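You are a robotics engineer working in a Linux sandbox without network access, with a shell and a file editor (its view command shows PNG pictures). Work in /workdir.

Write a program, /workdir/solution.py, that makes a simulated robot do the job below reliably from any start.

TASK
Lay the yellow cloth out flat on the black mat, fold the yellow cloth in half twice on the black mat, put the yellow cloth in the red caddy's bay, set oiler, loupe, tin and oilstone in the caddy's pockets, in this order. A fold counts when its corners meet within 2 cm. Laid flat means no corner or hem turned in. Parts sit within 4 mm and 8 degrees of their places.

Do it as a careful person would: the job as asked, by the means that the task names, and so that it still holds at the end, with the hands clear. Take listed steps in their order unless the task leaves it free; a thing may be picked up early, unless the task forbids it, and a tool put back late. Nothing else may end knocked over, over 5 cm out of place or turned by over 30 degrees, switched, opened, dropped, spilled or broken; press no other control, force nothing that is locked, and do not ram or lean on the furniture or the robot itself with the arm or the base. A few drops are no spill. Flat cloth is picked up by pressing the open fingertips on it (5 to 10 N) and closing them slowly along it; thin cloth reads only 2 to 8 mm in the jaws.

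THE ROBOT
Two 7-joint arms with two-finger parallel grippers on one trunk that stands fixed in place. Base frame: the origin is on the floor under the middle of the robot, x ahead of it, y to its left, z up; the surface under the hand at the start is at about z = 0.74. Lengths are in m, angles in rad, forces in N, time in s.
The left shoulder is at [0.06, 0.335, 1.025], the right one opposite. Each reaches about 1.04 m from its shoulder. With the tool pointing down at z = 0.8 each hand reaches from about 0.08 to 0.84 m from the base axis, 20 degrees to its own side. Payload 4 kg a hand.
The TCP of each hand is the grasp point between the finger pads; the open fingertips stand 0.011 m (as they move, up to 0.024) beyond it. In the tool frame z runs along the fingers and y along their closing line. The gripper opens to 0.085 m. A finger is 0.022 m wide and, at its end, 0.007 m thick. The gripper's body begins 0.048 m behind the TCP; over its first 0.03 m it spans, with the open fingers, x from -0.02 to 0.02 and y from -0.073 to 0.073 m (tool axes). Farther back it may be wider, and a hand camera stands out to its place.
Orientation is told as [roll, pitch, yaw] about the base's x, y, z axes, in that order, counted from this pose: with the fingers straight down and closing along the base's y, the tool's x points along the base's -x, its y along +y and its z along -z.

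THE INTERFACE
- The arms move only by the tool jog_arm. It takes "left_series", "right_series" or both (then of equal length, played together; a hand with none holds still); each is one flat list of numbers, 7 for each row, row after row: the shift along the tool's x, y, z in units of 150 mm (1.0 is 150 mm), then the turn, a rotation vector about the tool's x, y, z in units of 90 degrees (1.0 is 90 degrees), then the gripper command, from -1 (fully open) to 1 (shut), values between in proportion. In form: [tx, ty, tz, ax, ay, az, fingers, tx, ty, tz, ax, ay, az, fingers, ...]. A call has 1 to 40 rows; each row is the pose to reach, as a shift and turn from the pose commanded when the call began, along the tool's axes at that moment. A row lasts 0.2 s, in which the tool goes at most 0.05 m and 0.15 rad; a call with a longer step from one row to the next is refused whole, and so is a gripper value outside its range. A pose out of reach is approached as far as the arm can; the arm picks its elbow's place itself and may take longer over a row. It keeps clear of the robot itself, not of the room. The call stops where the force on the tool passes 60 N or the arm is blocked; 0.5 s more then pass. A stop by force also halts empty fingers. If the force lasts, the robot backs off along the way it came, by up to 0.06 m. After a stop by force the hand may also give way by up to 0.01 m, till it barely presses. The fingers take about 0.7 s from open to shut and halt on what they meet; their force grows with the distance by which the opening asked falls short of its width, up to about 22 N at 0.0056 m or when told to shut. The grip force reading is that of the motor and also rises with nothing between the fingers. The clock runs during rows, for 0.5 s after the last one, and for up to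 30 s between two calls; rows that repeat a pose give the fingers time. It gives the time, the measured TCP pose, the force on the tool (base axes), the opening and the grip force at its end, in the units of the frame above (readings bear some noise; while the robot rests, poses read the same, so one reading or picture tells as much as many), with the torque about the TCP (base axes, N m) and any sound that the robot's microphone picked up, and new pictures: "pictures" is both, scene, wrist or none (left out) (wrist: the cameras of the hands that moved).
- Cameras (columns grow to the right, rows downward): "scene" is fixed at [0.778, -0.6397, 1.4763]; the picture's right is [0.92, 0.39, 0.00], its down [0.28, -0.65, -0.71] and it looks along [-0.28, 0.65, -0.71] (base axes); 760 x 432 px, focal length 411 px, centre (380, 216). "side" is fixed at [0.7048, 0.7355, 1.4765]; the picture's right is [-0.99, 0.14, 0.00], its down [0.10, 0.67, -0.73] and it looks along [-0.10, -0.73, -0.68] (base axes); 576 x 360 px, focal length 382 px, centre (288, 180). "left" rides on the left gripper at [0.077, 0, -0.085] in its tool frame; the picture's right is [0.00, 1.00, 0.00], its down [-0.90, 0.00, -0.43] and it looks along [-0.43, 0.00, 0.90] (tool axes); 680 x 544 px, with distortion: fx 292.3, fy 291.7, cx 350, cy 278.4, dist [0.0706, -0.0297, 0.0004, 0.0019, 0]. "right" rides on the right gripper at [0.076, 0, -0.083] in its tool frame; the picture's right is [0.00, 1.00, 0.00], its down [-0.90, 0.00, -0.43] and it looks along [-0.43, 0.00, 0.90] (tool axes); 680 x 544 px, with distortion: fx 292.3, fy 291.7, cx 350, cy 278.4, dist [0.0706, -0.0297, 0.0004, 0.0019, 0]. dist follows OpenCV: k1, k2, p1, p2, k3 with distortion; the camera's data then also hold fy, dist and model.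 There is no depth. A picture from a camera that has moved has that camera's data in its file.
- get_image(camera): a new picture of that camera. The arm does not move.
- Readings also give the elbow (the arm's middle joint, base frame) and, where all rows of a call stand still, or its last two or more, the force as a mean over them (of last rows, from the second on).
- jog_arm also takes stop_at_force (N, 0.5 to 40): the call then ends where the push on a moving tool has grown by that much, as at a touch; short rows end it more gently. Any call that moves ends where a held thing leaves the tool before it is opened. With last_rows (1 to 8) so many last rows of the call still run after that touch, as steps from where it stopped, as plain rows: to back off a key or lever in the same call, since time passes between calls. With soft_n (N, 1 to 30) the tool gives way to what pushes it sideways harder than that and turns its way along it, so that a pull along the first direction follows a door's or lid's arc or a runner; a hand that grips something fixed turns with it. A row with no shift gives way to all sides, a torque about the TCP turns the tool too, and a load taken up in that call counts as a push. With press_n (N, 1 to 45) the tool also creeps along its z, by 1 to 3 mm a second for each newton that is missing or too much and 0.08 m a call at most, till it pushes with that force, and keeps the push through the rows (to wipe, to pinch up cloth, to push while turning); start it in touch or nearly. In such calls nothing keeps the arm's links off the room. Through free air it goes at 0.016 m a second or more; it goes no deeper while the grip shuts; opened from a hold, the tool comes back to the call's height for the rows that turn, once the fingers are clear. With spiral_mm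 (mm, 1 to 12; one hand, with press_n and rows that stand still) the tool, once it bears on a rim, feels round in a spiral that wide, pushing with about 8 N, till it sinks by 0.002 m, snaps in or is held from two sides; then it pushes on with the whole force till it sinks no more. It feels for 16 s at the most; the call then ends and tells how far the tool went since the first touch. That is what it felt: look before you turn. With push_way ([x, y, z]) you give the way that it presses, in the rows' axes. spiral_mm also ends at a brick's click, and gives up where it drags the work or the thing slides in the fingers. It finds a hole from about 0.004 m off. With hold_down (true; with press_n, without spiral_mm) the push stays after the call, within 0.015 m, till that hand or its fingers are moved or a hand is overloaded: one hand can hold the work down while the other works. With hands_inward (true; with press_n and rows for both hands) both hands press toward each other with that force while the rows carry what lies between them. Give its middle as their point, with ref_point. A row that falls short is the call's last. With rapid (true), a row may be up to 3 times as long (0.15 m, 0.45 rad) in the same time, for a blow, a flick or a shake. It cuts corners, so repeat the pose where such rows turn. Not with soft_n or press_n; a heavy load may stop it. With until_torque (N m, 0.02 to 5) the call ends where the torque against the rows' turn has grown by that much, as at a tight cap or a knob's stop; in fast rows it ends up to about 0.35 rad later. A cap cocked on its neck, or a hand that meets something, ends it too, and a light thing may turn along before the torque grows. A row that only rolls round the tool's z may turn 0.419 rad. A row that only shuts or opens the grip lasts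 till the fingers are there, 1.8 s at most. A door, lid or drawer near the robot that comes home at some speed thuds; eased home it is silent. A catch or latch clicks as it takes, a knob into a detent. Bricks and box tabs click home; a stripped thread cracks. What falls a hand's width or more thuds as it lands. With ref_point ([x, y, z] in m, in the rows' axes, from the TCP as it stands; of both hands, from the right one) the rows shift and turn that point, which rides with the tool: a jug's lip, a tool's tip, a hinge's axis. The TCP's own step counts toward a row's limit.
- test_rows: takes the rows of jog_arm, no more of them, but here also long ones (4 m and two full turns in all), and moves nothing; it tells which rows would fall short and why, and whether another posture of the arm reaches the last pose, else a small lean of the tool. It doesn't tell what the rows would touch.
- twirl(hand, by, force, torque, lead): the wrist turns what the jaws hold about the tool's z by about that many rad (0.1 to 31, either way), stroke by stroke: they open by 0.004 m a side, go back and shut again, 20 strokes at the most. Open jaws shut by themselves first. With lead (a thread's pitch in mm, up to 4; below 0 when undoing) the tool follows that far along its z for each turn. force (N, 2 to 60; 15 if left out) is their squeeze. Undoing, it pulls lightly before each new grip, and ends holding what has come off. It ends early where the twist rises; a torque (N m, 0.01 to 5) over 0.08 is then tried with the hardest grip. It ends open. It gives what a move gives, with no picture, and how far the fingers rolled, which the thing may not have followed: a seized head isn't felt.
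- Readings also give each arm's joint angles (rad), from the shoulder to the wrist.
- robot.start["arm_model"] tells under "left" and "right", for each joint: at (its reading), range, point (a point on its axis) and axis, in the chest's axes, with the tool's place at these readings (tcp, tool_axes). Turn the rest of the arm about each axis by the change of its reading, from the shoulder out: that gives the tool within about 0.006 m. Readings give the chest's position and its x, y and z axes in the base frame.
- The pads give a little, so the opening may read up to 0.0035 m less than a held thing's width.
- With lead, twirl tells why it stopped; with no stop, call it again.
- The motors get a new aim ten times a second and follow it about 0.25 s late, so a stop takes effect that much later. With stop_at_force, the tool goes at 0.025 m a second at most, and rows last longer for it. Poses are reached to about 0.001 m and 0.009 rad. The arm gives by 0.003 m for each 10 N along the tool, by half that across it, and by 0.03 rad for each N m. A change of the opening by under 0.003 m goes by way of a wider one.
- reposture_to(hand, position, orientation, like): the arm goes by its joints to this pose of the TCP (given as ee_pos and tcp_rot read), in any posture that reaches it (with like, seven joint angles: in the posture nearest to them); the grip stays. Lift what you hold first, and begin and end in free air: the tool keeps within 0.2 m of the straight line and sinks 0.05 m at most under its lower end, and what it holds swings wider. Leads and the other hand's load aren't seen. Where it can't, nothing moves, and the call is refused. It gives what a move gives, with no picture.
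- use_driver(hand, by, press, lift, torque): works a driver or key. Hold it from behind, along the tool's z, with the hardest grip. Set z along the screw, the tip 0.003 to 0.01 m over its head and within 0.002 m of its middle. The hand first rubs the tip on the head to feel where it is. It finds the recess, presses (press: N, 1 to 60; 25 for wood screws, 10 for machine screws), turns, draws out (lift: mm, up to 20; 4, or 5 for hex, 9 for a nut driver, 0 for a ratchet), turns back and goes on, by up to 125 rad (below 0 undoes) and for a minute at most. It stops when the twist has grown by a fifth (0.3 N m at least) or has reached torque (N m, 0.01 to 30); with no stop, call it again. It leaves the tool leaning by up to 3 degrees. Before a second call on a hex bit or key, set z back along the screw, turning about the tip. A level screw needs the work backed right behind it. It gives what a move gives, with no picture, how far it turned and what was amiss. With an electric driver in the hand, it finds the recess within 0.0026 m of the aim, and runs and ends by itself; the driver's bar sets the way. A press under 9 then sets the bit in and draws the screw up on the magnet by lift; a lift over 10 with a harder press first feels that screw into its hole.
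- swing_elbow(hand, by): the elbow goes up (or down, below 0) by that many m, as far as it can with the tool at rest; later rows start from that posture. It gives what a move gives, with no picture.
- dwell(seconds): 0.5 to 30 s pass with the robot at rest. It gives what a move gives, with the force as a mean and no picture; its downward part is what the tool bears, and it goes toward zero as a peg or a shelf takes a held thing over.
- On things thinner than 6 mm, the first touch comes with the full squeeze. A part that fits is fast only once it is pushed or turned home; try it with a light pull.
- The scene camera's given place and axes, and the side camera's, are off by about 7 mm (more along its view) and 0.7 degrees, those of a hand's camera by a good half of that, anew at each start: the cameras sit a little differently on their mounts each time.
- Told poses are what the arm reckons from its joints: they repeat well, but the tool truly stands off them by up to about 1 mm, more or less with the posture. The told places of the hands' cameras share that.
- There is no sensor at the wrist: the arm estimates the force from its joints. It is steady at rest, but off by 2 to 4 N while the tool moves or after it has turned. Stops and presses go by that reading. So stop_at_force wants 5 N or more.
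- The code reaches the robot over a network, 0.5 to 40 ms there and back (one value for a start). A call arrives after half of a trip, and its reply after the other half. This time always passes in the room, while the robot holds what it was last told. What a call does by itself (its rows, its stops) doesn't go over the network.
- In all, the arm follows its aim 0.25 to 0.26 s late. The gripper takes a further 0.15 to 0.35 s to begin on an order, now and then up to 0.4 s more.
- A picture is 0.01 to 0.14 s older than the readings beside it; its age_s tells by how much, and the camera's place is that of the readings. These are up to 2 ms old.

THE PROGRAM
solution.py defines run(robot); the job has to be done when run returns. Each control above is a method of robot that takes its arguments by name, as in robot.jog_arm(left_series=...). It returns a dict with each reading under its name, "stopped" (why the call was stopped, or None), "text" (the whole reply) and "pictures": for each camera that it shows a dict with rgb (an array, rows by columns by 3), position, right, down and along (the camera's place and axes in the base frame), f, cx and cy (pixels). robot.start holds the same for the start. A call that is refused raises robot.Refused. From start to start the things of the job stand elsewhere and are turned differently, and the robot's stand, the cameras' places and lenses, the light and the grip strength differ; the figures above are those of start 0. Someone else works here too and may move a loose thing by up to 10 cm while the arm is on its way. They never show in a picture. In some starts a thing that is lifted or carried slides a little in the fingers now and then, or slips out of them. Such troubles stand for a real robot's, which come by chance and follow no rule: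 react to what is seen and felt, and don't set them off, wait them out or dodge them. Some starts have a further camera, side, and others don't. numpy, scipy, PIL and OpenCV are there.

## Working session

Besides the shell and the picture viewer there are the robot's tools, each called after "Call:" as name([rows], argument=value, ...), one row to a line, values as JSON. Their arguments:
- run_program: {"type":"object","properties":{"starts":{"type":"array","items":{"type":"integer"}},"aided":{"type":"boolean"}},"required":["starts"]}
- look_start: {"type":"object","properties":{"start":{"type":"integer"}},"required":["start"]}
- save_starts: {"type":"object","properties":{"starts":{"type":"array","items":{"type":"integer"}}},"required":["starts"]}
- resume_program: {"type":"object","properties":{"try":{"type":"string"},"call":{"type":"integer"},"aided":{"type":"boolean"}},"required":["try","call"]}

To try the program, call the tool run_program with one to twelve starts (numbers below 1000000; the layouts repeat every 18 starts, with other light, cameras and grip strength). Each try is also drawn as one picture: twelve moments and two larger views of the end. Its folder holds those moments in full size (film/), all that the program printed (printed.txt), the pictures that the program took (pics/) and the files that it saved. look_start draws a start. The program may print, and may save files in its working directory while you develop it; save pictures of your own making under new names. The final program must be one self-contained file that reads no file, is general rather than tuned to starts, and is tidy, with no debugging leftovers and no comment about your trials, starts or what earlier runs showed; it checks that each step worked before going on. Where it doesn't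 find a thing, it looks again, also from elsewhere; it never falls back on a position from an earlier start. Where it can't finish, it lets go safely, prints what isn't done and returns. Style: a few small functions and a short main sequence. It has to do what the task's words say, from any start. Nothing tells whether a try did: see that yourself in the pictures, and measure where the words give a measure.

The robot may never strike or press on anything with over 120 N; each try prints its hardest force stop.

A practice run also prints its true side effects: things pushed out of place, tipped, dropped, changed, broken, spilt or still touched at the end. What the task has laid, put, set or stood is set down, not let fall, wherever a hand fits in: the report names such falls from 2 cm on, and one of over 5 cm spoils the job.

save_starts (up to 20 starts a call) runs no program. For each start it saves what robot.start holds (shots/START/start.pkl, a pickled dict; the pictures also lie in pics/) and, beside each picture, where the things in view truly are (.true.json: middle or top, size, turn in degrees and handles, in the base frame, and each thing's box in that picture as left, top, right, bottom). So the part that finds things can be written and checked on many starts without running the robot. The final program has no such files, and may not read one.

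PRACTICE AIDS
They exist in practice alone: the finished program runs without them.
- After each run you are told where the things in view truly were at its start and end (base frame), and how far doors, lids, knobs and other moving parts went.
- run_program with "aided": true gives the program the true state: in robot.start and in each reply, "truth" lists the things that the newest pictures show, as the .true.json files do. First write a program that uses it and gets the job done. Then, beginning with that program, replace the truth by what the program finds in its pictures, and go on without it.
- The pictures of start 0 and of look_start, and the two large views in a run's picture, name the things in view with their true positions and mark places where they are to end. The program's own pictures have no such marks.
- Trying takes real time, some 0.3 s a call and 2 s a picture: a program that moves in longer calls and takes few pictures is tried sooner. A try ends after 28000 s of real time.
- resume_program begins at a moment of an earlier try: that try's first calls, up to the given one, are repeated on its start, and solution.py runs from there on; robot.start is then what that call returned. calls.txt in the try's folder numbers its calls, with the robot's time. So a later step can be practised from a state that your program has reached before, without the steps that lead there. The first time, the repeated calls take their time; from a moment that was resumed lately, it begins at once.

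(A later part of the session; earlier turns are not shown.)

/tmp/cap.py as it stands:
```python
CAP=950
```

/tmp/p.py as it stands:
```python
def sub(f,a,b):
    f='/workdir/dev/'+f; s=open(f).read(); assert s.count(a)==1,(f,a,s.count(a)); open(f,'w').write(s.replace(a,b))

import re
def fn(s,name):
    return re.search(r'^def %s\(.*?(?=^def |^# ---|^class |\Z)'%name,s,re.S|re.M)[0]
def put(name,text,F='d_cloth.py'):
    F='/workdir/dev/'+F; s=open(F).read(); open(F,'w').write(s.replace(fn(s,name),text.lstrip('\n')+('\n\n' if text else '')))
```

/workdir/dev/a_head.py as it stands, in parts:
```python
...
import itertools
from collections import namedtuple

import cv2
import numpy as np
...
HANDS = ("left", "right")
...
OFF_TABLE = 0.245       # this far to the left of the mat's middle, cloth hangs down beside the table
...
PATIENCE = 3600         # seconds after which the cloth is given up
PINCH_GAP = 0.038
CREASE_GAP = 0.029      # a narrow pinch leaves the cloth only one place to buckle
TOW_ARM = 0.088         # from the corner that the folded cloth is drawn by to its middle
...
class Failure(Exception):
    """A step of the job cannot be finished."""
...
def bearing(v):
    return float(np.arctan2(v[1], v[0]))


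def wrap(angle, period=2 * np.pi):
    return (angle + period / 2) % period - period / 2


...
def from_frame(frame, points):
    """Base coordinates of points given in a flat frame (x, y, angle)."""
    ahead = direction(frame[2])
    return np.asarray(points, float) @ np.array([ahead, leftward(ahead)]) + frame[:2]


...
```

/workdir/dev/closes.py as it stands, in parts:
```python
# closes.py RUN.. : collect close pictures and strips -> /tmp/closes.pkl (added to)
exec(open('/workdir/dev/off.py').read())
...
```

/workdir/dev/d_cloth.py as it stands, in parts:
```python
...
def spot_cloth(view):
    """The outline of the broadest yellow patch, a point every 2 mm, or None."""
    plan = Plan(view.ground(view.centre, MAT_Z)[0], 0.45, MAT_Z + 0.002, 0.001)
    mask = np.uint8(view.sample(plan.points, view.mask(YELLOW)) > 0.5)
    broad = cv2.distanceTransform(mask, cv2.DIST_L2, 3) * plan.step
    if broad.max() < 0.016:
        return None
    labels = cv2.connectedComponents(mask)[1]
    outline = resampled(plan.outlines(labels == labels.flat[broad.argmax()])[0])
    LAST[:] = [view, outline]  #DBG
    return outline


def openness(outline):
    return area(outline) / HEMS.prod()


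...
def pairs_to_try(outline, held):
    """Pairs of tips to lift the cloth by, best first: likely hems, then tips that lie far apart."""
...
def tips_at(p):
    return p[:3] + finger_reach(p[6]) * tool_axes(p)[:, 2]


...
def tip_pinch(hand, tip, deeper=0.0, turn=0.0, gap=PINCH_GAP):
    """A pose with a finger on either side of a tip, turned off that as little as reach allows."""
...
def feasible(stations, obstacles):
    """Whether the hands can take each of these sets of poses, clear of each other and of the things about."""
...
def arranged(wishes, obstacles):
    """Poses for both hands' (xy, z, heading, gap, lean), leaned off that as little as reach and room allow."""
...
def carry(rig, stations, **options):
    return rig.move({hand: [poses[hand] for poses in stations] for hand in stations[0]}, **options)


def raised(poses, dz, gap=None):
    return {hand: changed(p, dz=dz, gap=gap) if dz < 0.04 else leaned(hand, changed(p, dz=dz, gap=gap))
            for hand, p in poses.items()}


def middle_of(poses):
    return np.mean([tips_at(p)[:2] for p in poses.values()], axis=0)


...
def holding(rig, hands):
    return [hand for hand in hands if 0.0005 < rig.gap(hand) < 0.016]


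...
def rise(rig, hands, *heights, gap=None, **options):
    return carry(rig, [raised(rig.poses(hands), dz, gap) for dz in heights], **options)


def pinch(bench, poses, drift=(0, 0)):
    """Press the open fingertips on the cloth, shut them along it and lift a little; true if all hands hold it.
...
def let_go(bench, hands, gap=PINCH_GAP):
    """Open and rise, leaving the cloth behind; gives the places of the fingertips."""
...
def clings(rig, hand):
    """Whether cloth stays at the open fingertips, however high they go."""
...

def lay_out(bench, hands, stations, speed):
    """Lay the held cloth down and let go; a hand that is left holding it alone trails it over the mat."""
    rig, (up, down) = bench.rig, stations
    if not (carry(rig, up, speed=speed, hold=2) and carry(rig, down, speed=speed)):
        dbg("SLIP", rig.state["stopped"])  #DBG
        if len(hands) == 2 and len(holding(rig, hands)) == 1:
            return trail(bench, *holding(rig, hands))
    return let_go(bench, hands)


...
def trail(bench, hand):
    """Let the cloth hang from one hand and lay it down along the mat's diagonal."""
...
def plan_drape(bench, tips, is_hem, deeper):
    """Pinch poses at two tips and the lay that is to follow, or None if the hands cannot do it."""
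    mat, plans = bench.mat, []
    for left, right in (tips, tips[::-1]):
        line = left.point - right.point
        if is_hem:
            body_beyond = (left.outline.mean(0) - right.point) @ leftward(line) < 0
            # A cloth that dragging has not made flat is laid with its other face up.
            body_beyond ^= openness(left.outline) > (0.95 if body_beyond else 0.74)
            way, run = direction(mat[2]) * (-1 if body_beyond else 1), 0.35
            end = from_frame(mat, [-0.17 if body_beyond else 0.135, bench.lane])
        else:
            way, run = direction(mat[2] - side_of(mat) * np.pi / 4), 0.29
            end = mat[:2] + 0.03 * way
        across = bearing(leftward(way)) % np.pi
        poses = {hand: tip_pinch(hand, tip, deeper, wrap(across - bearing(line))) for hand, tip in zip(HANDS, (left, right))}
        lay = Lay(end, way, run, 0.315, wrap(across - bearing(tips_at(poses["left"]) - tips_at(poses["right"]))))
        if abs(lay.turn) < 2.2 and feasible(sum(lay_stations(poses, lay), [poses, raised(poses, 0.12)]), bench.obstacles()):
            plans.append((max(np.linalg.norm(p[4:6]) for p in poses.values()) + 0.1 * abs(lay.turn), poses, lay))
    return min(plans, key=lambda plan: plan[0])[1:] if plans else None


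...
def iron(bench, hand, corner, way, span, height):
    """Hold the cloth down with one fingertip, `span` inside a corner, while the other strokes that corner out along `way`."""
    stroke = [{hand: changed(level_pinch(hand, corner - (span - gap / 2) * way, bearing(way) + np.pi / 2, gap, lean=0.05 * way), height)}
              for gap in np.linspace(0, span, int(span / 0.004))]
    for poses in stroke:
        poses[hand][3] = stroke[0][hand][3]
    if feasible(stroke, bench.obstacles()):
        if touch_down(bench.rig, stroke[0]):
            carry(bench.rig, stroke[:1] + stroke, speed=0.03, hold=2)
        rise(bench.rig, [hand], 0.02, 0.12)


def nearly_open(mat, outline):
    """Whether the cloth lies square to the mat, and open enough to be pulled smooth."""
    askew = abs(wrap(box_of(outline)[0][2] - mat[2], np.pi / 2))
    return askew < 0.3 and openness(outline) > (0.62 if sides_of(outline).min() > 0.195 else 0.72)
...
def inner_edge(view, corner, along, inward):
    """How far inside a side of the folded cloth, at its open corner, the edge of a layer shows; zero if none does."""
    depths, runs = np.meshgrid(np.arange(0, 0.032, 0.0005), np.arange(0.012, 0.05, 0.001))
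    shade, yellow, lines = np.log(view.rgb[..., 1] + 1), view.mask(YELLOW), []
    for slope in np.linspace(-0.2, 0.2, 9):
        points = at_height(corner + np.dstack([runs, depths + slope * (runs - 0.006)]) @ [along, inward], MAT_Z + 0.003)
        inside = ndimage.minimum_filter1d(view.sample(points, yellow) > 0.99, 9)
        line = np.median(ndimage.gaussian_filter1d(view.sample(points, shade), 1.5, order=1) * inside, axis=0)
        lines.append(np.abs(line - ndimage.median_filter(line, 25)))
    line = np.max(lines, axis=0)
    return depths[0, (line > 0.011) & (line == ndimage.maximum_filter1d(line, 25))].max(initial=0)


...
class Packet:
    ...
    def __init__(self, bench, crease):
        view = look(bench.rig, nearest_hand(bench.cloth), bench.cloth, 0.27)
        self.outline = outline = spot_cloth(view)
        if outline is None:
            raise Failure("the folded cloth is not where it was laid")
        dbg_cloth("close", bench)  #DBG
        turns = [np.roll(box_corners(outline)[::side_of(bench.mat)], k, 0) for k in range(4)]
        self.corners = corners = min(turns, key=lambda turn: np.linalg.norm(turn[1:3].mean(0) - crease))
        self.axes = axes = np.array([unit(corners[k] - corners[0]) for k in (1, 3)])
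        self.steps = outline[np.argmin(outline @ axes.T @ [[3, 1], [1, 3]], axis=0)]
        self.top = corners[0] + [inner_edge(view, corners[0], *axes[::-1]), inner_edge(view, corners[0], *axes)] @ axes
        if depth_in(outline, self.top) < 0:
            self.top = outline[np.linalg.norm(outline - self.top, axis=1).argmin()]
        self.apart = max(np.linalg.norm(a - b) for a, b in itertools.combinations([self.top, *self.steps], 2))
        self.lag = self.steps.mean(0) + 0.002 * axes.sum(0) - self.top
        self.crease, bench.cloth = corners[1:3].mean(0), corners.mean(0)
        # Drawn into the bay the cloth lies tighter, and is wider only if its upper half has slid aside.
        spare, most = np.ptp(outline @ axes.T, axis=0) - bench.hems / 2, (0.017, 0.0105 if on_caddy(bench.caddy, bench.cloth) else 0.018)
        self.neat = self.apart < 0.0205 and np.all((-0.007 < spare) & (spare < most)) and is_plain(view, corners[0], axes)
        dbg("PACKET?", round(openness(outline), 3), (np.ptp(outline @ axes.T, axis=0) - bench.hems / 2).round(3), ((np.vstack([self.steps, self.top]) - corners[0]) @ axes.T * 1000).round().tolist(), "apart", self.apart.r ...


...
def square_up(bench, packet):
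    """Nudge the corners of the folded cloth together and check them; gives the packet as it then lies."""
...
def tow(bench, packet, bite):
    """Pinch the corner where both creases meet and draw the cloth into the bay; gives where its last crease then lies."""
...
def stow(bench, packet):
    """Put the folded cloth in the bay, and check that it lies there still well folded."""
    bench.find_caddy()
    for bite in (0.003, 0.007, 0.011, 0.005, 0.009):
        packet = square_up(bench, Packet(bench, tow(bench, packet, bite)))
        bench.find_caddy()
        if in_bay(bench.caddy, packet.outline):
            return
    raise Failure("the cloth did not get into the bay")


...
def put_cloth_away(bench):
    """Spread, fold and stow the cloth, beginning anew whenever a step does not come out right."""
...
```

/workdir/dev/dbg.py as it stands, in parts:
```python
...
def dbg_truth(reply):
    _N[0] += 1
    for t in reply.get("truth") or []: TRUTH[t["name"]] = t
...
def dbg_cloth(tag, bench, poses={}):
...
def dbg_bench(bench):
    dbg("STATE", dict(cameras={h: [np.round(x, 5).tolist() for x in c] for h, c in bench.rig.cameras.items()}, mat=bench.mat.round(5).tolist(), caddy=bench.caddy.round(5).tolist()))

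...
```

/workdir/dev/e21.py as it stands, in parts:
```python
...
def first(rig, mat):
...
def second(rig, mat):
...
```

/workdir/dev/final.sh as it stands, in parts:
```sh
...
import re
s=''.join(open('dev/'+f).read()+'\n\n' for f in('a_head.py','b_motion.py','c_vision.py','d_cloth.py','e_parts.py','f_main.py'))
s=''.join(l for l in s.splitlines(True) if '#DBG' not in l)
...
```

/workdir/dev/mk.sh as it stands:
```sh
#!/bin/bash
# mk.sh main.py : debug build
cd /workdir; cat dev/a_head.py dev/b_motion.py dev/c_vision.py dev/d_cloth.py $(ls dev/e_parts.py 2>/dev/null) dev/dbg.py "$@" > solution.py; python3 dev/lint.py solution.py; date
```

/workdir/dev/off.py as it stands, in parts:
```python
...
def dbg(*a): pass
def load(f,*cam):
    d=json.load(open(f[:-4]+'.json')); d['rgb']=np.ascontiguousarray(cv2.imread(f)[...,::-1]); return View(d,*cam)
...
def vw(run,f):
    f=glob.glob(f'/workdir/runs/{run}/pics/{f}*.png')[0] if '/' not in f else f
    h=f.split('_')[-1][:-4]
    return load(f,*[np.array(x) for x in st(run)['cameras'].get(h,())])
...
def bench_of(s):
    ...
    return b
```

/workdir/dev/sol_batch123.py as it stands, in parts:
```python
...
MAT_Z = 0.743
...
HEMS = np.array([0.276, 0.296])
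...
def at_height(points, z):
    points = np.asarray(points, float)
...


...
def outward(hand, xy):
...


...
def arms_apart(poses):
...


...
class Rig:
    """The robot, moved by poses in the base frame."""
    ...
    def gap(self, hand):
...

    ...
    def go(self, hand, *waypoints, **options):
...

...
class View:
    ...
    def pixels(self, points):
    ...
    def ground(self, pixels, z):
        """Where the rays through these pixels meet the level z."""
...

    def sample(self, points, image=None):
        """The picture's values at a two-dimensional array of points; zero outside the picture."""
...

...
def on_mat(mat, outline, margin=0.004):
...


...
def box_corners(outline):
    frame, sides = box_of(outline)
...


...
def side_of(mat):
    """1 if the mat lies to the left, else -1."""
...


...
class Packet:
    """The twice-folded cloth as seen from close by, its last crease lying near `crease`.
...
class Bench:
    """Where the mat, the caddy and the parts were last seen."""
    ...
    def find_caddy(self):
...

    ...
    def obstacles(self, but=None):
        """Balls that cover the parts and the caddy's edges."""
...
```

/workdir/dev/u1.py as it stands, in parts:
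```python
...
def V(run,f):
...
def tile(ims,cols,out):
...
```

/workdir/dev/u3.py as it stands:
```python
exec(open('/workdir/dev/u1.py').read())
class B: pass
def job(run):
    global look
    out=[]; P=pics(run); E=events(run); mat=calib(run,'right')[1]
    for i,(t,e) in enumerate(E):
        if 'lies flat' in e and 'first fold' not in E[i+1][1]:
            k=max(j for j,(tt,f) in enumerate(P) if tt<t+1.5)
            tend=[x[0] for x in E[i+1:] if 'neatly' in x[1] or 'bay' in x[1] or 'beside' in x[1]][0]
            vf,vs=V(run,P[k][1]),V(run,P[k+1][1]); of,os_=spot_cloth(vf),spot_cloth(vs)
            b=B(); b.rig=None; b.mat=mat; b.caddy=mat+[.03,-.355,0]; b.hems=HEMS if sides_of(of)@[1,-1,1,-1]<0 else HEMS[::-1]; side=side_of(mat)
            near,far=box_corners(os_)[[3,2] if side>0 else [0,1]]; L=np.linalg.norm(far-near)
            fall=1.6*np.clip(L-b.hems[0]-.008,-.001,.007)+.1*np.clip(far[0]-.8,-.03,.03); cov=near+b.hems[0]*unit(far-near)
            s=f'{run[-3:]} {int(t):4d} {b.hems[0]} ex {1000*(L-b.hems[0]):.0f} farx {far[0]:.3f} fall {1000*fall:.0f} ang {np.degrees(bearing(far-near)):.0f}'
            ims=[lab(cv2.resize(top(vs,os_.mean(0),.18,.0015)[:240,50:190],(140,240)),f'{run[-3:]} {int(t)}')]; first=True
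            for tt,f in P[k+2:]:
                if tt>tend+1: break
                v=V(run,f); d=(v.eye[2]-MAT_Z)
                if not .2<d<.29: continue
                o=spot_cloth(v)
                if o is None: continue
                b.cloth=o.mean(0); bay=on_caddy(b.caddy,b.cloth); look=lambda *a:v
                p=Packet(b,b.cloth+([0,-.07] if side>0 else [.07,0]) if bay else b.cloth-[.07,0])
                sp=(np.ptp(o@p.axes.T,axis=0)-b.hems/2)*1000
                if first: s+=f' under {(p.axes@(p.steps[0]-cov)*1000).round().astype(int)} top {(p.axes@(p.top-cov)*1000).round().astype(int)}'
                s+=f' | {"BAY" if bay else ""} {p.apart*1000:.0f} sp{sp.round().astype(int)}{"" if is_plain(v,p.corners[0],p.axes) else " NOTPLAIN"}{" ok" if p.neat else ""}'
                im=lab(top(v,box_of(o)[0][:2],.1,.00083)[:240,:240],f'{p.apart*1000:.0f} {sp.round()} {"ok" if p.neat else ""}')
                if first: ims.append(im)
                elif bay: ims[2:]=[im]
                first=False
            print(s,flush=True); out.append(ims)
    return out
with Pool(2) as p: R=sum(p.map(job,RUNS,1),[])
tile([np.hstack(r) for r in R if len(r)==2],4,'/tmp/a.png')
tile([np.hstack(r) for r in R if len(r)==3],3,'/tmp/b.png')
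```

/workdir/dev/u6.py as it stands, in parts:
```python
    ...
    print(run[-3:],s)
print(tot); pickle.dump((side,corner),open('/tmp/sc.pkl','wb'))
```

```bash
cd /workdir && sed -e "s|^                first=False|                first=False; ALL.append(dict(run=run,t=t,file=f,outline=o,hems=b.hems,mat=mat,bay=bay,crease=p.crease))|" -e "s|^def job(run):|def job(run):\n    ALL=[]|" -e "s|^    return out|    return ALL|" -e "/^tile/d" -e "s|print(s,flush=True); ||" dev/u3.py > /tmp/u3b.py; echo "pickle.dump(R,open('/tmp/ucl.pkl','wb'))" >> /tmp/u3b.py; python3 /tmp/u3b.py
cat > dev/u8.py <<'E'
exec(open('/workdir/dev/u1.py').read())
class B: pass
sp=lambda K:np.linalg.norm((K[:,None]-K)[...,:2],axis=2).max()*1000
U=pickle.load(open('/tmp/ucl.pkl','rb'))
A=[p for p in pickle.load(open('/tmp/closes.pkl','rb')) if p['tag']=='close' and p['run'][:3]>='117' and sp(p['K'])<40]
for p in A:
    o=p['outline']; c=box_corners(o)[::side_of(p['mat'])]; c=np.roll(c,-np.argmin(np.linalg.norm(c-p['K'][:,:2].mean(0),axis=1)),0)
    p.update(crease=c[1:3].mean(0),bay=not on_mat(p['mat'],o.mean(0)),t=p['att']); p.setdefault('hems',HEMS)
def pk(p):
    global look,spot_cloth
    v=p.setdefault('v',None) or (vw(p['run'],p['file']) if 'K' in p else V(p['run'],p['file'])); p['v']=v
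    look=lambda *a:v; spot_cloth=lambda v:p['outline']
    b=B(); b.rig=None; b.mat=p['mat']; b.caddy=p['mat']+[.03,-.355,0]; b.hems=p['hems']; b.cloth=p['outline'].mean(0)
    return Packet(b,p['crease'])
def crop(p,q,size=0.06,px=200):
    v=p['v']; c,ax=q.corners,q.axes; t=np.arange(px)*size/px-0.006
    g=v.sample(at_height(c[0]+np.dstack(np.meshgrid(t,t,indexing='ij'))@ax,MAT_Z+0.002))[...,1]
    im=((g/np.median(g[px//2:,px//2:])-0.5)*350).clip(0,255).astype(np.uint8); im=np.dstack([im]*3)
    def dot(x,col,r,th):
        u=((x-c[0])@ax.T+0.006)*px/size; cv2.circle(im,(int(u[1]),int(u[0])),r,col,th)
    for x in q.steps: dot(x,(0,0,255),4,1)
    dot(q.top,(255,0,0),6,1)
    for k in p.get('K',[]): dot(v.ground(v.pixels(k),MAT_Z+.002)[0],(0,170,0),2,-1)
    cv2.putText(im,f"{p['run'].split('start')[1]} {p['t']:.0f} m{q.apart*1000:.0f}"+(f" T{sp(p['K']):.0f}" if 'K' in p else ''),(35,px-8),0,0.5,(0,0,200),1)
    return im
def firsts(L,bay):
    seen=set(); return [p for p in L if p['bay']==bay and (p['run'],p['t']) not in seen and not seen.add((p['run'],p['t']))]
if sys.argv[0].endswith('u8.py'):
    ims=[crop(p,q) for p in firsts(U,False)+firsts(A,False) for q in [pk(p)] if q.apart>0.0165]
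    tile(ims,8,'/tmp/a.png')
    print(sorted((round(pk(p).apart*1000),round(sp(p['K']))) for p in A if not p['bay']))
E
python3 dev/u8.py
```

```text
[(2, 6), (2, 20), (2, 20), (4, 11), (6, 8), (8, 17), (9, 12), (12, 8), (12, 16), (13, 13), (13, 19), (14, 11), (14, 15), (15, 10), (15, 12), (15, 18), (15, 24), (16, 18), (16, 25), (17, 12), (17, 13), (17, 18), (17, 19), (17, 19), (18, 16), (18, 18), (18, 19), (18, 22), (19, 15), (19, 17), (19, 18), (19, 18), (19, 19), (20, 17), (20, 21), (21, 21), (21, 21), (22, 17), (22, 20), (23, 19), (23, 25), (23, 25), (23, 27), (23, 27), (24, 22), (24, 25), (25, 26), (28, 30), (30, 27), (30, 30), (30, 31), (31, 28), (32, 28)]
```

View /tmp/a.png

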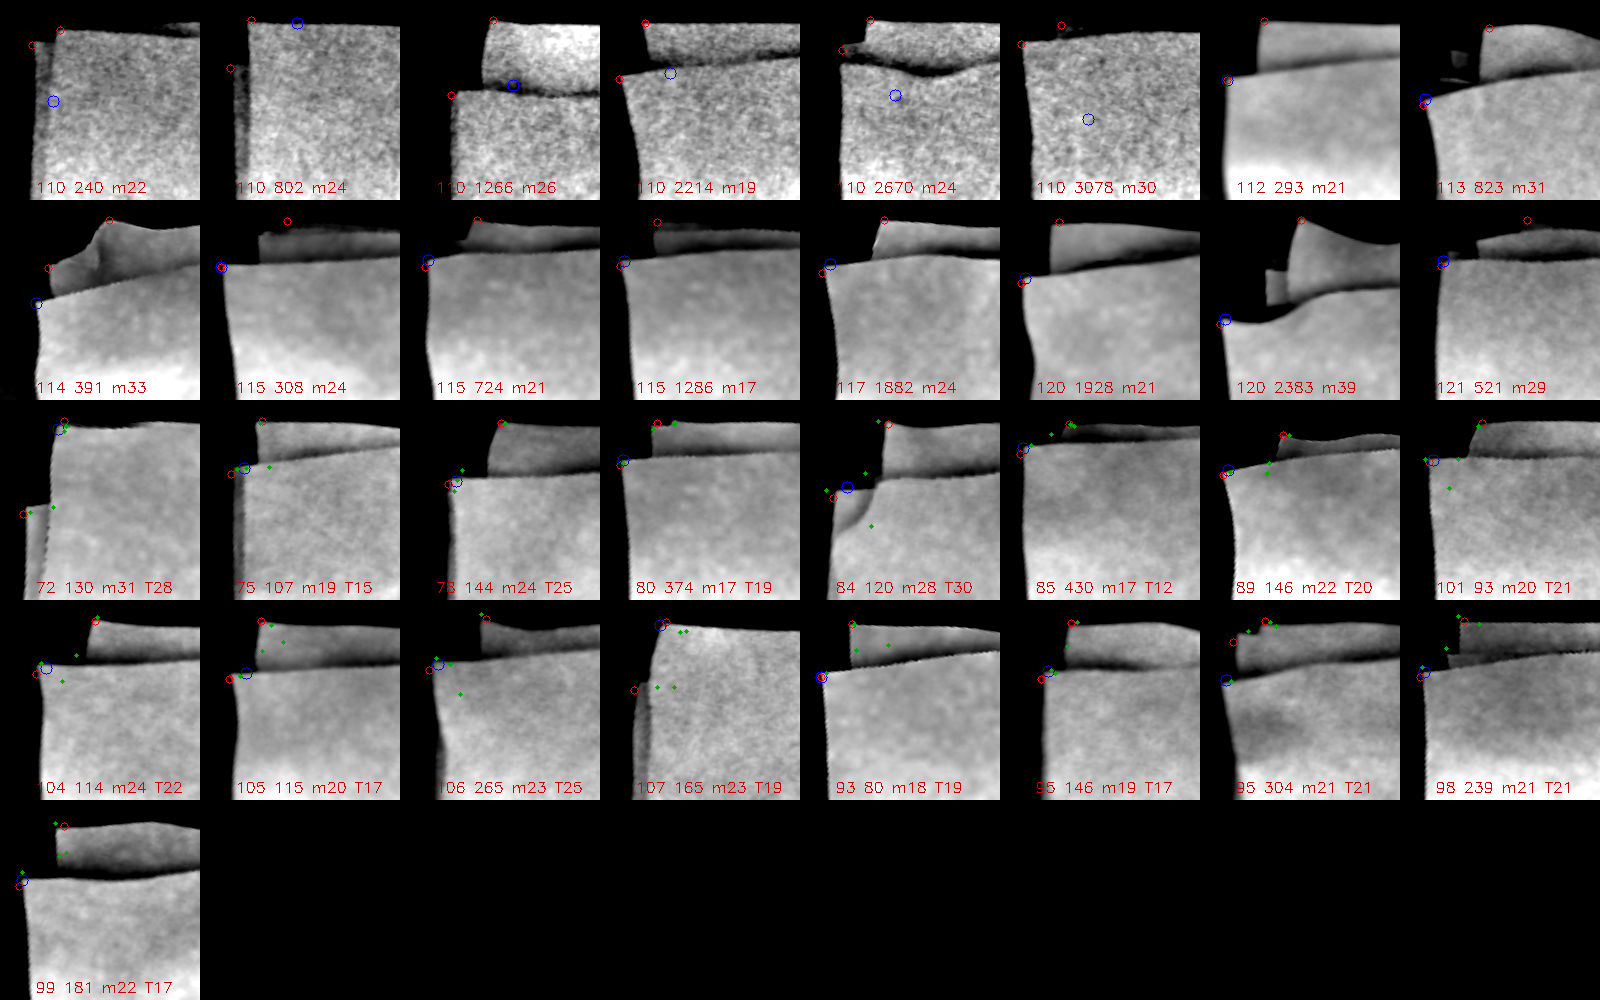

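```bash
cd /workdir && cat > /tmp/ed.py <<'E'
exec(open('/tmp/p.py').read())
F='d_cloth.py'
sub(F,"(line > 0.011) & (line == ndimage","(line > max(0.011, 3.2 * np.median(line))) & (line == ndimage")
sub(F,"    LAST[:] = [view, outline]  #DBG\n    return outline\n","    LAST[:] = [view, outline]  #DBG\n    return outline if openness(outline) > 0.08 else None\n")
sub(F,'''        rise(bench.rig, [hand], 0.02, 0.12)


def nearly_open''','''        rise(bench.rig, [hand], 0.02, 0.12)
        if height < 0 and clings(bench.rig, hand):
            trail(bench, hand)


def nearly_open''')
put('lay_out','''
def lay_out(bench, hands, stations, speed):
    """Lay the held cloth down and let go; if two hands are stopped on the way, one trails it over the mat."""
    rig, (up, down) = bench.rig, stations
    if not (carry(rig, up, speed=speed, hold=2) and carry(rig, down, speed=speed)) and len(hands) == 2:
        dbg("SLIP", rig.state["stopped"])  #DBG
        return hand_over(bench)
    return let_go(bench, hands)
''')
put('give_up','''
def hand_over(bench):
    """Let go with one hand and, if the other still holds the cloth, trail it over the mat; gives where it was let go."""
    keep = holding(bench.rig, HANDS)[:1]
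    ends = let_go(bench, [hand for hand in HANDS if hand not in keep])
    return trail(bench, *keep) if keep else ends


def give_up(bench, reason):
    """End a fold that has gone wrong."""
    dbg("SLIP give up", bench.rig.state["stopped"], [bench.rig.gap(hand) for hand in HANDS])  #DBG
    hand_over(bench)
    bench.cloth = bench.mat[:2]
    raise Failure(reason)
''')
put('drape','''
def edge_stations(bench, poses):
    """The way that hangs the cloth beside the table, and the way that draws it up over the edge, which wipes it flat."""
    def station(xy, height, part):
        return arranged({hand: (from_frame([*xy, part * turn], tips_at(poses[hand])[:2] - middle), MAT_Z + height,
                                poses[hand][3] + part * turn, 0.0, np.array([0, part * lean]))
                         for hand, lean in zip(HANDS, (-0.1, 0.4))}, bench.obstacles())

    middle, turn = middle_of(poses), wrap(bench.mat[2] - bearing(tips_at(poses["left"]) - tips_at(poses["right"])))
    start, end = from_frame(bench.mat, [[-0.03, OFF_TABLE + 0.015], [-0.03, np.clip(-bench.mat[1], -0.15, -0.11)]])
    up = [station(middle, 0.16, 0)] + [station(middle + part * (start - middle), 0.33, part) for part in np.linspace(0, 1, 6)]
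    down = [station(start, 0.18, 1)] + [station(start + part * (end - start), 0.03, 1) for part in np.linspace(0, 0.88, 5)]
    return up, down + [station(end, 0.003, 1)]


def plan_edge_drape(bench, tips, deeper):
    """Pinch poses at both ends of a hem from which the cloth can be drawn over the table's edge, and that route; or None."""
    left, right = sorted(tips, key=lambda tip: -tip.point @ [0.5, 1])
    turn = wrap(bench.mat[2] - bearing(left.point - right.point))
    poses = {hand: tip_pinch(hand, tip, deeper, turn) for hand, tip in zip(HANDS, (left, right))}
    if side_of(bench.mat) > 0 and feasible([poses, raised(poses, 0.12)], bench.obstacles()):
        if feasible(sum(edge_stations(bench, poses), []), bench.obstacles()):
            return poses, partial(edge_stations, bench)
    return None


def drape(bench, outline, held, deeper):
    """Let the cloth hang between both hands and lay it out; gives where they let go, None without a fit pair of tips."""
    for cost, is_hem, tips in pairs_to_try(outline, held)[:10]:
        plan = (is_hem and openness(outline) > EDGE_FROM and plan_edge_drape(bench, tips, deeper)) or plan_drape(bench, tips, is_hem, deeper)
        dbg("PAIR", round(cost, 2), is_hem, [(np.round(t.point, 3).tolist(), round(t.angle, 2)) for t in tips], plan is not None)  #DBG
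        if plan:
            poses, route = plan
            dbg_cloth(f"{'edge' if route.func is edge_stations else 'hem' if is_hem else 'far'} {cost + 40 * is_hem:.1f}", bench, poses)  #DBG
            return lay_out(bench, HANDS, route(bench.rig.poses()), 0.18) if pinch(bench, poses) else []
    return None
''')
sub(F,"+ 0.1 * abs(lay.turn), poses, lay))","+ 0.1 * abs(lay.turn), poses, partial(lay_stations, lay=lay)))")
sub(F,"Pinch poses at two tips and the lay that is to follow","Pinch poses at two tips and the route that is to follow")
sub('a_head.py',"from collections import namedtuple\n","from collections import namedtuple\nfrom functools import partial\n")
sub('a_head.py',"PINCH_GAP = 0.038\n","EDGE_FROM = 0.0\nPINCH_GAP = 0.038\n")
E
python3 /tmp/ed.py
cat > dev/u9.py <<'E'
exec(open('/workdir/dev/u1.py').read())
import time
side,corner=pickle.load(open('/tmp/sc.pkl','rb'))
def job(a):
    run,t,f,o=a; b=bench_of(int(run[-3:])); b.lane=-.025; s=f'{run[-3:]} {t:.0f}'
    for cost,is_hem,tips in pairs_to_try(o,[])[:4]:
        t0=time.time(); pl=plan_edge_drape(b,tips,0); m=(tips[0].point+tips[1].point)/2-o.mean(0)
        nm='far' if m[0]>.08 else 'near' if m[0]<-.08 else 'left' if m[1]>.08 else 'right' if m[1]<-.08 else '?'
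        s+=f' | {nm} '
        if pl:
            up,down=pl[1](pl[0]); S=[pl[0]]+up+down
            least=min(arms_apart({h:a[h]+k*(c[h]-a[h]) for h in HANDS}) for a,c in zip(S,S[1:]) for k in (.25,.5,.75))
            s+=f'OK {least*1000:.0f} tw {[round(S[k][h][3]-outward(h,S[k][h]),1) for h in HANDS for k in (0,-6)]} ln {[S[k][h][4:6].round(1).tolist() for h in HANDS for k in (-6,-1)]} {time.time()-t0:.1f}s'.replace('np.float64','').replace(' ','')
        elif time.time()-t0>.15:
            l,r=sorted(tips,key=lambda tip:-tip.point@[.5,1]); turn=wrap(-bearing(l.point-r.point)); poses={h:tip_pinch(h,tp,0,turn) for h,tp in zip(HANDS,(l,r))}
            S=sum(edge_stations(b,poses),[]); s+='bad'+str([(k,[round(float(np.linalg.norm(p[4:6])),2) for p in x.values()],round(arms_apart(x)*1000)) for k,x in enumerate(S) if not feasible([x],b.obstacles())]).replace(' ','')
    print(s,flush=True)
L={}
for a in side+corner: L.setdefault(a[0],a)
with Pool(2) as p: p.map(job,[a for a in L.values() if '120' not in a[0]],1)
E
python3 dev/u9.py; cat > /tmp/n.py <<'E'
exec(open('/workdir/dev/u8.py').read())
print([(p['run'][-3:],round(pk(p).apart*1000)) for p in firsts(U,False)+firsts(U,True)])
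print(sorted((round(pk(p).apart*1000),round(sp(p['K']))) for p in firsts(A,False)+firsts(A,True)))
E
python3 /tmp/n.py; cat dev/e44.py
```

```text
111 310 | left  | near OK53tw[(-0.6),(-2.4),(-0.5),(-2.4)]ln[[0.1,-0.1],[0.3,-0.2],[0.1,0.5],[-0.0,0.4]]1.3s | right OK46tw[(-0.2),(-0.8),(-0.5),(-1.0)]ln[[0.2,-0.1],[0.3,-0.2],[0.1,0.5],[-0.0,0.4]]1.6s | far OK55tw[(0.9),(-0.9),(-0.7),(-2.8)]ln[[0.1,-0.1],[0.2,-0.2],[0.1,0.5],[-0.0,0.4]]1.6s
110 1787 | far OK31tw[(0.9),(-0.8),(2.2),(0.1)]ln[[0.0,-0.1],[0.1,-0.2],[0.1,0.5],[-0.0,0.4]]2.3s | right OK15tw[(-0.5),(-1.1),(0.4),(-0.1)]ln[[0.0,-0.1],[0.2,-0.2],[0.1,0.5],[-0.0,0.4]]1.8s | near OK68tw[(-0.5),(-2.4),(0.4),(-1.6)]ln[[0.0,-0.1],[0.1,-0.2],[0.1,0.5],[-0.0,0.4]]1.0s | left 
114 732 | right OK16tw[(-0.4),(-1.1),(0.1),(-0.4)]ln[[0.2,-0.0],[0.2,-0.2],[0.4,0.8],[-0.0,0.4]]1.7s | near OK76tw[(-0.5),(-2.3),(0.1),(-1.8)]ln[[0.2,-0.0],[0.2,-0.2],[0.4,0.9],[-0.0,0.4]]1.6s | left  | far OK70tw[(0.8),(-0.9),(-0.0),(-2.0)]ln[[0.1,-0.1],[0.1,-0.1],[0.4,0.9],[-0.0,0.4]]2.1s
115 176 | right OK20tw[(-0.4),(-1.0),(0.2),(-0.3)]ln[[0.0,-0.1],[0.2,-0.2],[0.1,0.5],[-0.0,0.4]]2.0s | near OK63tw[(-0.7),(-2.5),(0.2),(-1.7)]ln[[0.0,-0.1],[0.2,-0.2],[0.1,0.5],[-0.0,0.4]]1.7s | left OK14tw[(1.0),(0.8),(1.3),(1.2)]ln[[0.1,-0.1],[0.2,-0.2],[0.1,0.5],[-0.0,0.4]]2.6s | far OK33tw[(1.0),(-0.7),(2.2),(0.1)]ln[[-0.0,-0.1],[0.1,-0.2],[0.1,0.5],[-0.0,0.4]]1.7s
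117 242 | left  | right OK9tw[(-0.4),(-0.9),(0.3),(-0.1)]ln[[0.2,-0.1],[0.3,-0.2],[0.1,0.5],[-0.0,0.4]]1.9s | far OK40tw[(0.9),(-0.9),(2.3),(0.2)]ln[[0.1,-0.1],[0.3,-0.2],[0.1,0.5],[-0.0,0.4]]2.0s | near bad[(3,[0.05,0.16],89)]
119 929 | right OK10tw[(-0.2),(-0.8),(0.3),(-0.2)]ln[[0.2,-0.1],[0.3,-0.2],[0.3,0.7],[-0.0,0.4]]2.3s | far OK53tw[(0.8),(-1.1),(-0.5),(-2.7)]ln[[0.2,-0.1],[0.2,-0.2],[0.3,0.7],[-0.0,0.4]]1.9s | near OK74tw[(-0.4),(-2.2),(0.3),(-1.7)]ln[[0.2,-0.1],[0.3,-0.2],[0.3,0.7],[-0.0,0.4]]1.6s | left 
112 619 | far OK53tw[(0.9),(-0.9),(-0.2),(-2.4)]ln[[0.2,-0.1],[0.3,-0.2],[0.3,0.7],[-0.0,0.4]]2.1s | right OK14tw[(-0.4),(-1.0),(0.3),(-0.1)]ln[[0.2,-0.1],[0.3,-0.2],[0.2,0.7],[-0.0,0.4]]2.1s | left  | near bad[(3,[0.05,0.31],122)]
113 1111 | left OK-83tw[(0.8),(0.6),(0.9),(0.8)]ln[[0.2,-0.1],[0.2,-0.2],[0.3,0.7],[-0.1,0.3]]3.0s | near bad[(1,[0.0,0.0],92)] | far OK32tw[(0.8),(-0.9),(2.3),(0.2)]ln[[0.2,-0.1],[0.3,-0.2],[0.2,0.7],[0.1,0.4]]1.9s | right OK9tw[(-0.5),(-1.1),(0.7),(0.4)]ln[[0.2,-0.1],[0.2,-0.2],[0.3,0.7],[-0.0,0.1]]1.9s
[('110', 10), ('110', 16), ('110', 26), ('110', 19), ('110', 16), ('110', 13), ('111', 4), ('111', 14), ('112', 21), ('112', 14), ('113', 31), ('114', 33), ('114', 4), ('115', 24), ('115', 21), ('115', 17), ('115', 10), ('115', 12), ('116', 12), ('117', 24), ('117', 14), ('118', 7), ('120', 21), ('120', 39), ('121', 29), ('121', 6), ('121', 13), ('110', 25), ('111', 4), ('112', 12), ('114', 10), ('115', 12), ('115', 10), ('115', 11), ('115', 3), ('116', 17), ('117', 11), ('118', 11), ('121', 13), ('121', 4)]
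[(2, 6), (2, 19), (2, 20), (2, 20), (4, 11), (4, 13), (6, 9), (7, 20), (8, 9), (9, 12), (10, 9), (10, 12), (11, 20), (13, 12), (13, 14), (14, 21), (16, 18), (17, 12), (17, 19), (18, 19), (18, 19), (19, 15), (19, 17), (20, 17), (20, 18), (20, 21), (21, 21), (21, 21), (22, 17), (22, 20), (23, 19), (23, 25), (24, 22), (24, 25), (28, 30), (31, 28)]

@guarded
def run(robot):
    rig = Rig(robot)
    dbg_truth(robot.start); _N[0] = 0
    bench = Bench(rig); dbg_bench(bench)
    while rig.state["time"] < CAP - 250:
        put_cloth_away(bench); dbg("DONE", "OK")
```

```bash
cd /workdir && cat > /tmp/ed.py <<'E'
exec(open('/tmp/p.py').read())
F='d_cloth.py'
sub(F,'''        if feasible(sum(edge_stations(bench, poses), []), bench.obstacles()):
''','''        stations = sum(edge_stations(bench, poses), [poses])
        between = [{hand: (first[hand] + second[hand]) / 2 for hand in HANDS} for first, second in zip(stations, stations[1:])]
        if feasible(stations, bench.obstacles()) and min(map(arms_apart, between)) > 0.005:
''')
sub(F,"(0.017, 0.0105 if on_caddy","(0.017, 0.015 if on_caddy")
sub(F,'''    bench.find_caddy()
    for bite in (0.003, 0.007, 0.011, 0.005, 0.009):
        packet = square_up(bench, Packet(bench, tow(bench, packet, bite)))
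''','''    bench.find_caddy()
    # In the bay the second layer's corner is hidden under the top one; it keeps about this far to its side.
    hidden = max(packet.axes[1] @ (packet.steps[0] - packet.top) - 0.005, 0)
    for bite in (0.003, 0.007, 0.011, 0.005, 0.009):
        packet = square_up(bench, Packet(bench, tow(bench, packet, bite)))
        if packet.axes[1] @ (packet.top - packet.corners[0]) + hidden > 0.0175:
            raise Failure("the upper corners slid aside on the way to the bay")
''')
E
python3 /tmp/ed.py; cat > dev/e47.py <<'E'

@guarded
def run(robot):
    rig = Rig(robot)
    dbg_truth(robot.start); _N[0] = 0
    bench = Bench(rig); dbg_bench(bench)
    put_cloth_away(bench); dbg("DONE", "OK")
E
grep -n "CAP" dev/dbg.py; echo CAP=330 > /tmp/cap.py; dev/mk.sh /tmp/cap.py dev/e47.py
```

```text
19:    if s["time"] > globals().get("CAP", 1e9): raise TimeoutError("cap")
unused: ['set_part', 'resumed', 'dbg_snap', 'CAP']
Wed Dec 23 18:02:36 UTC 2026
```

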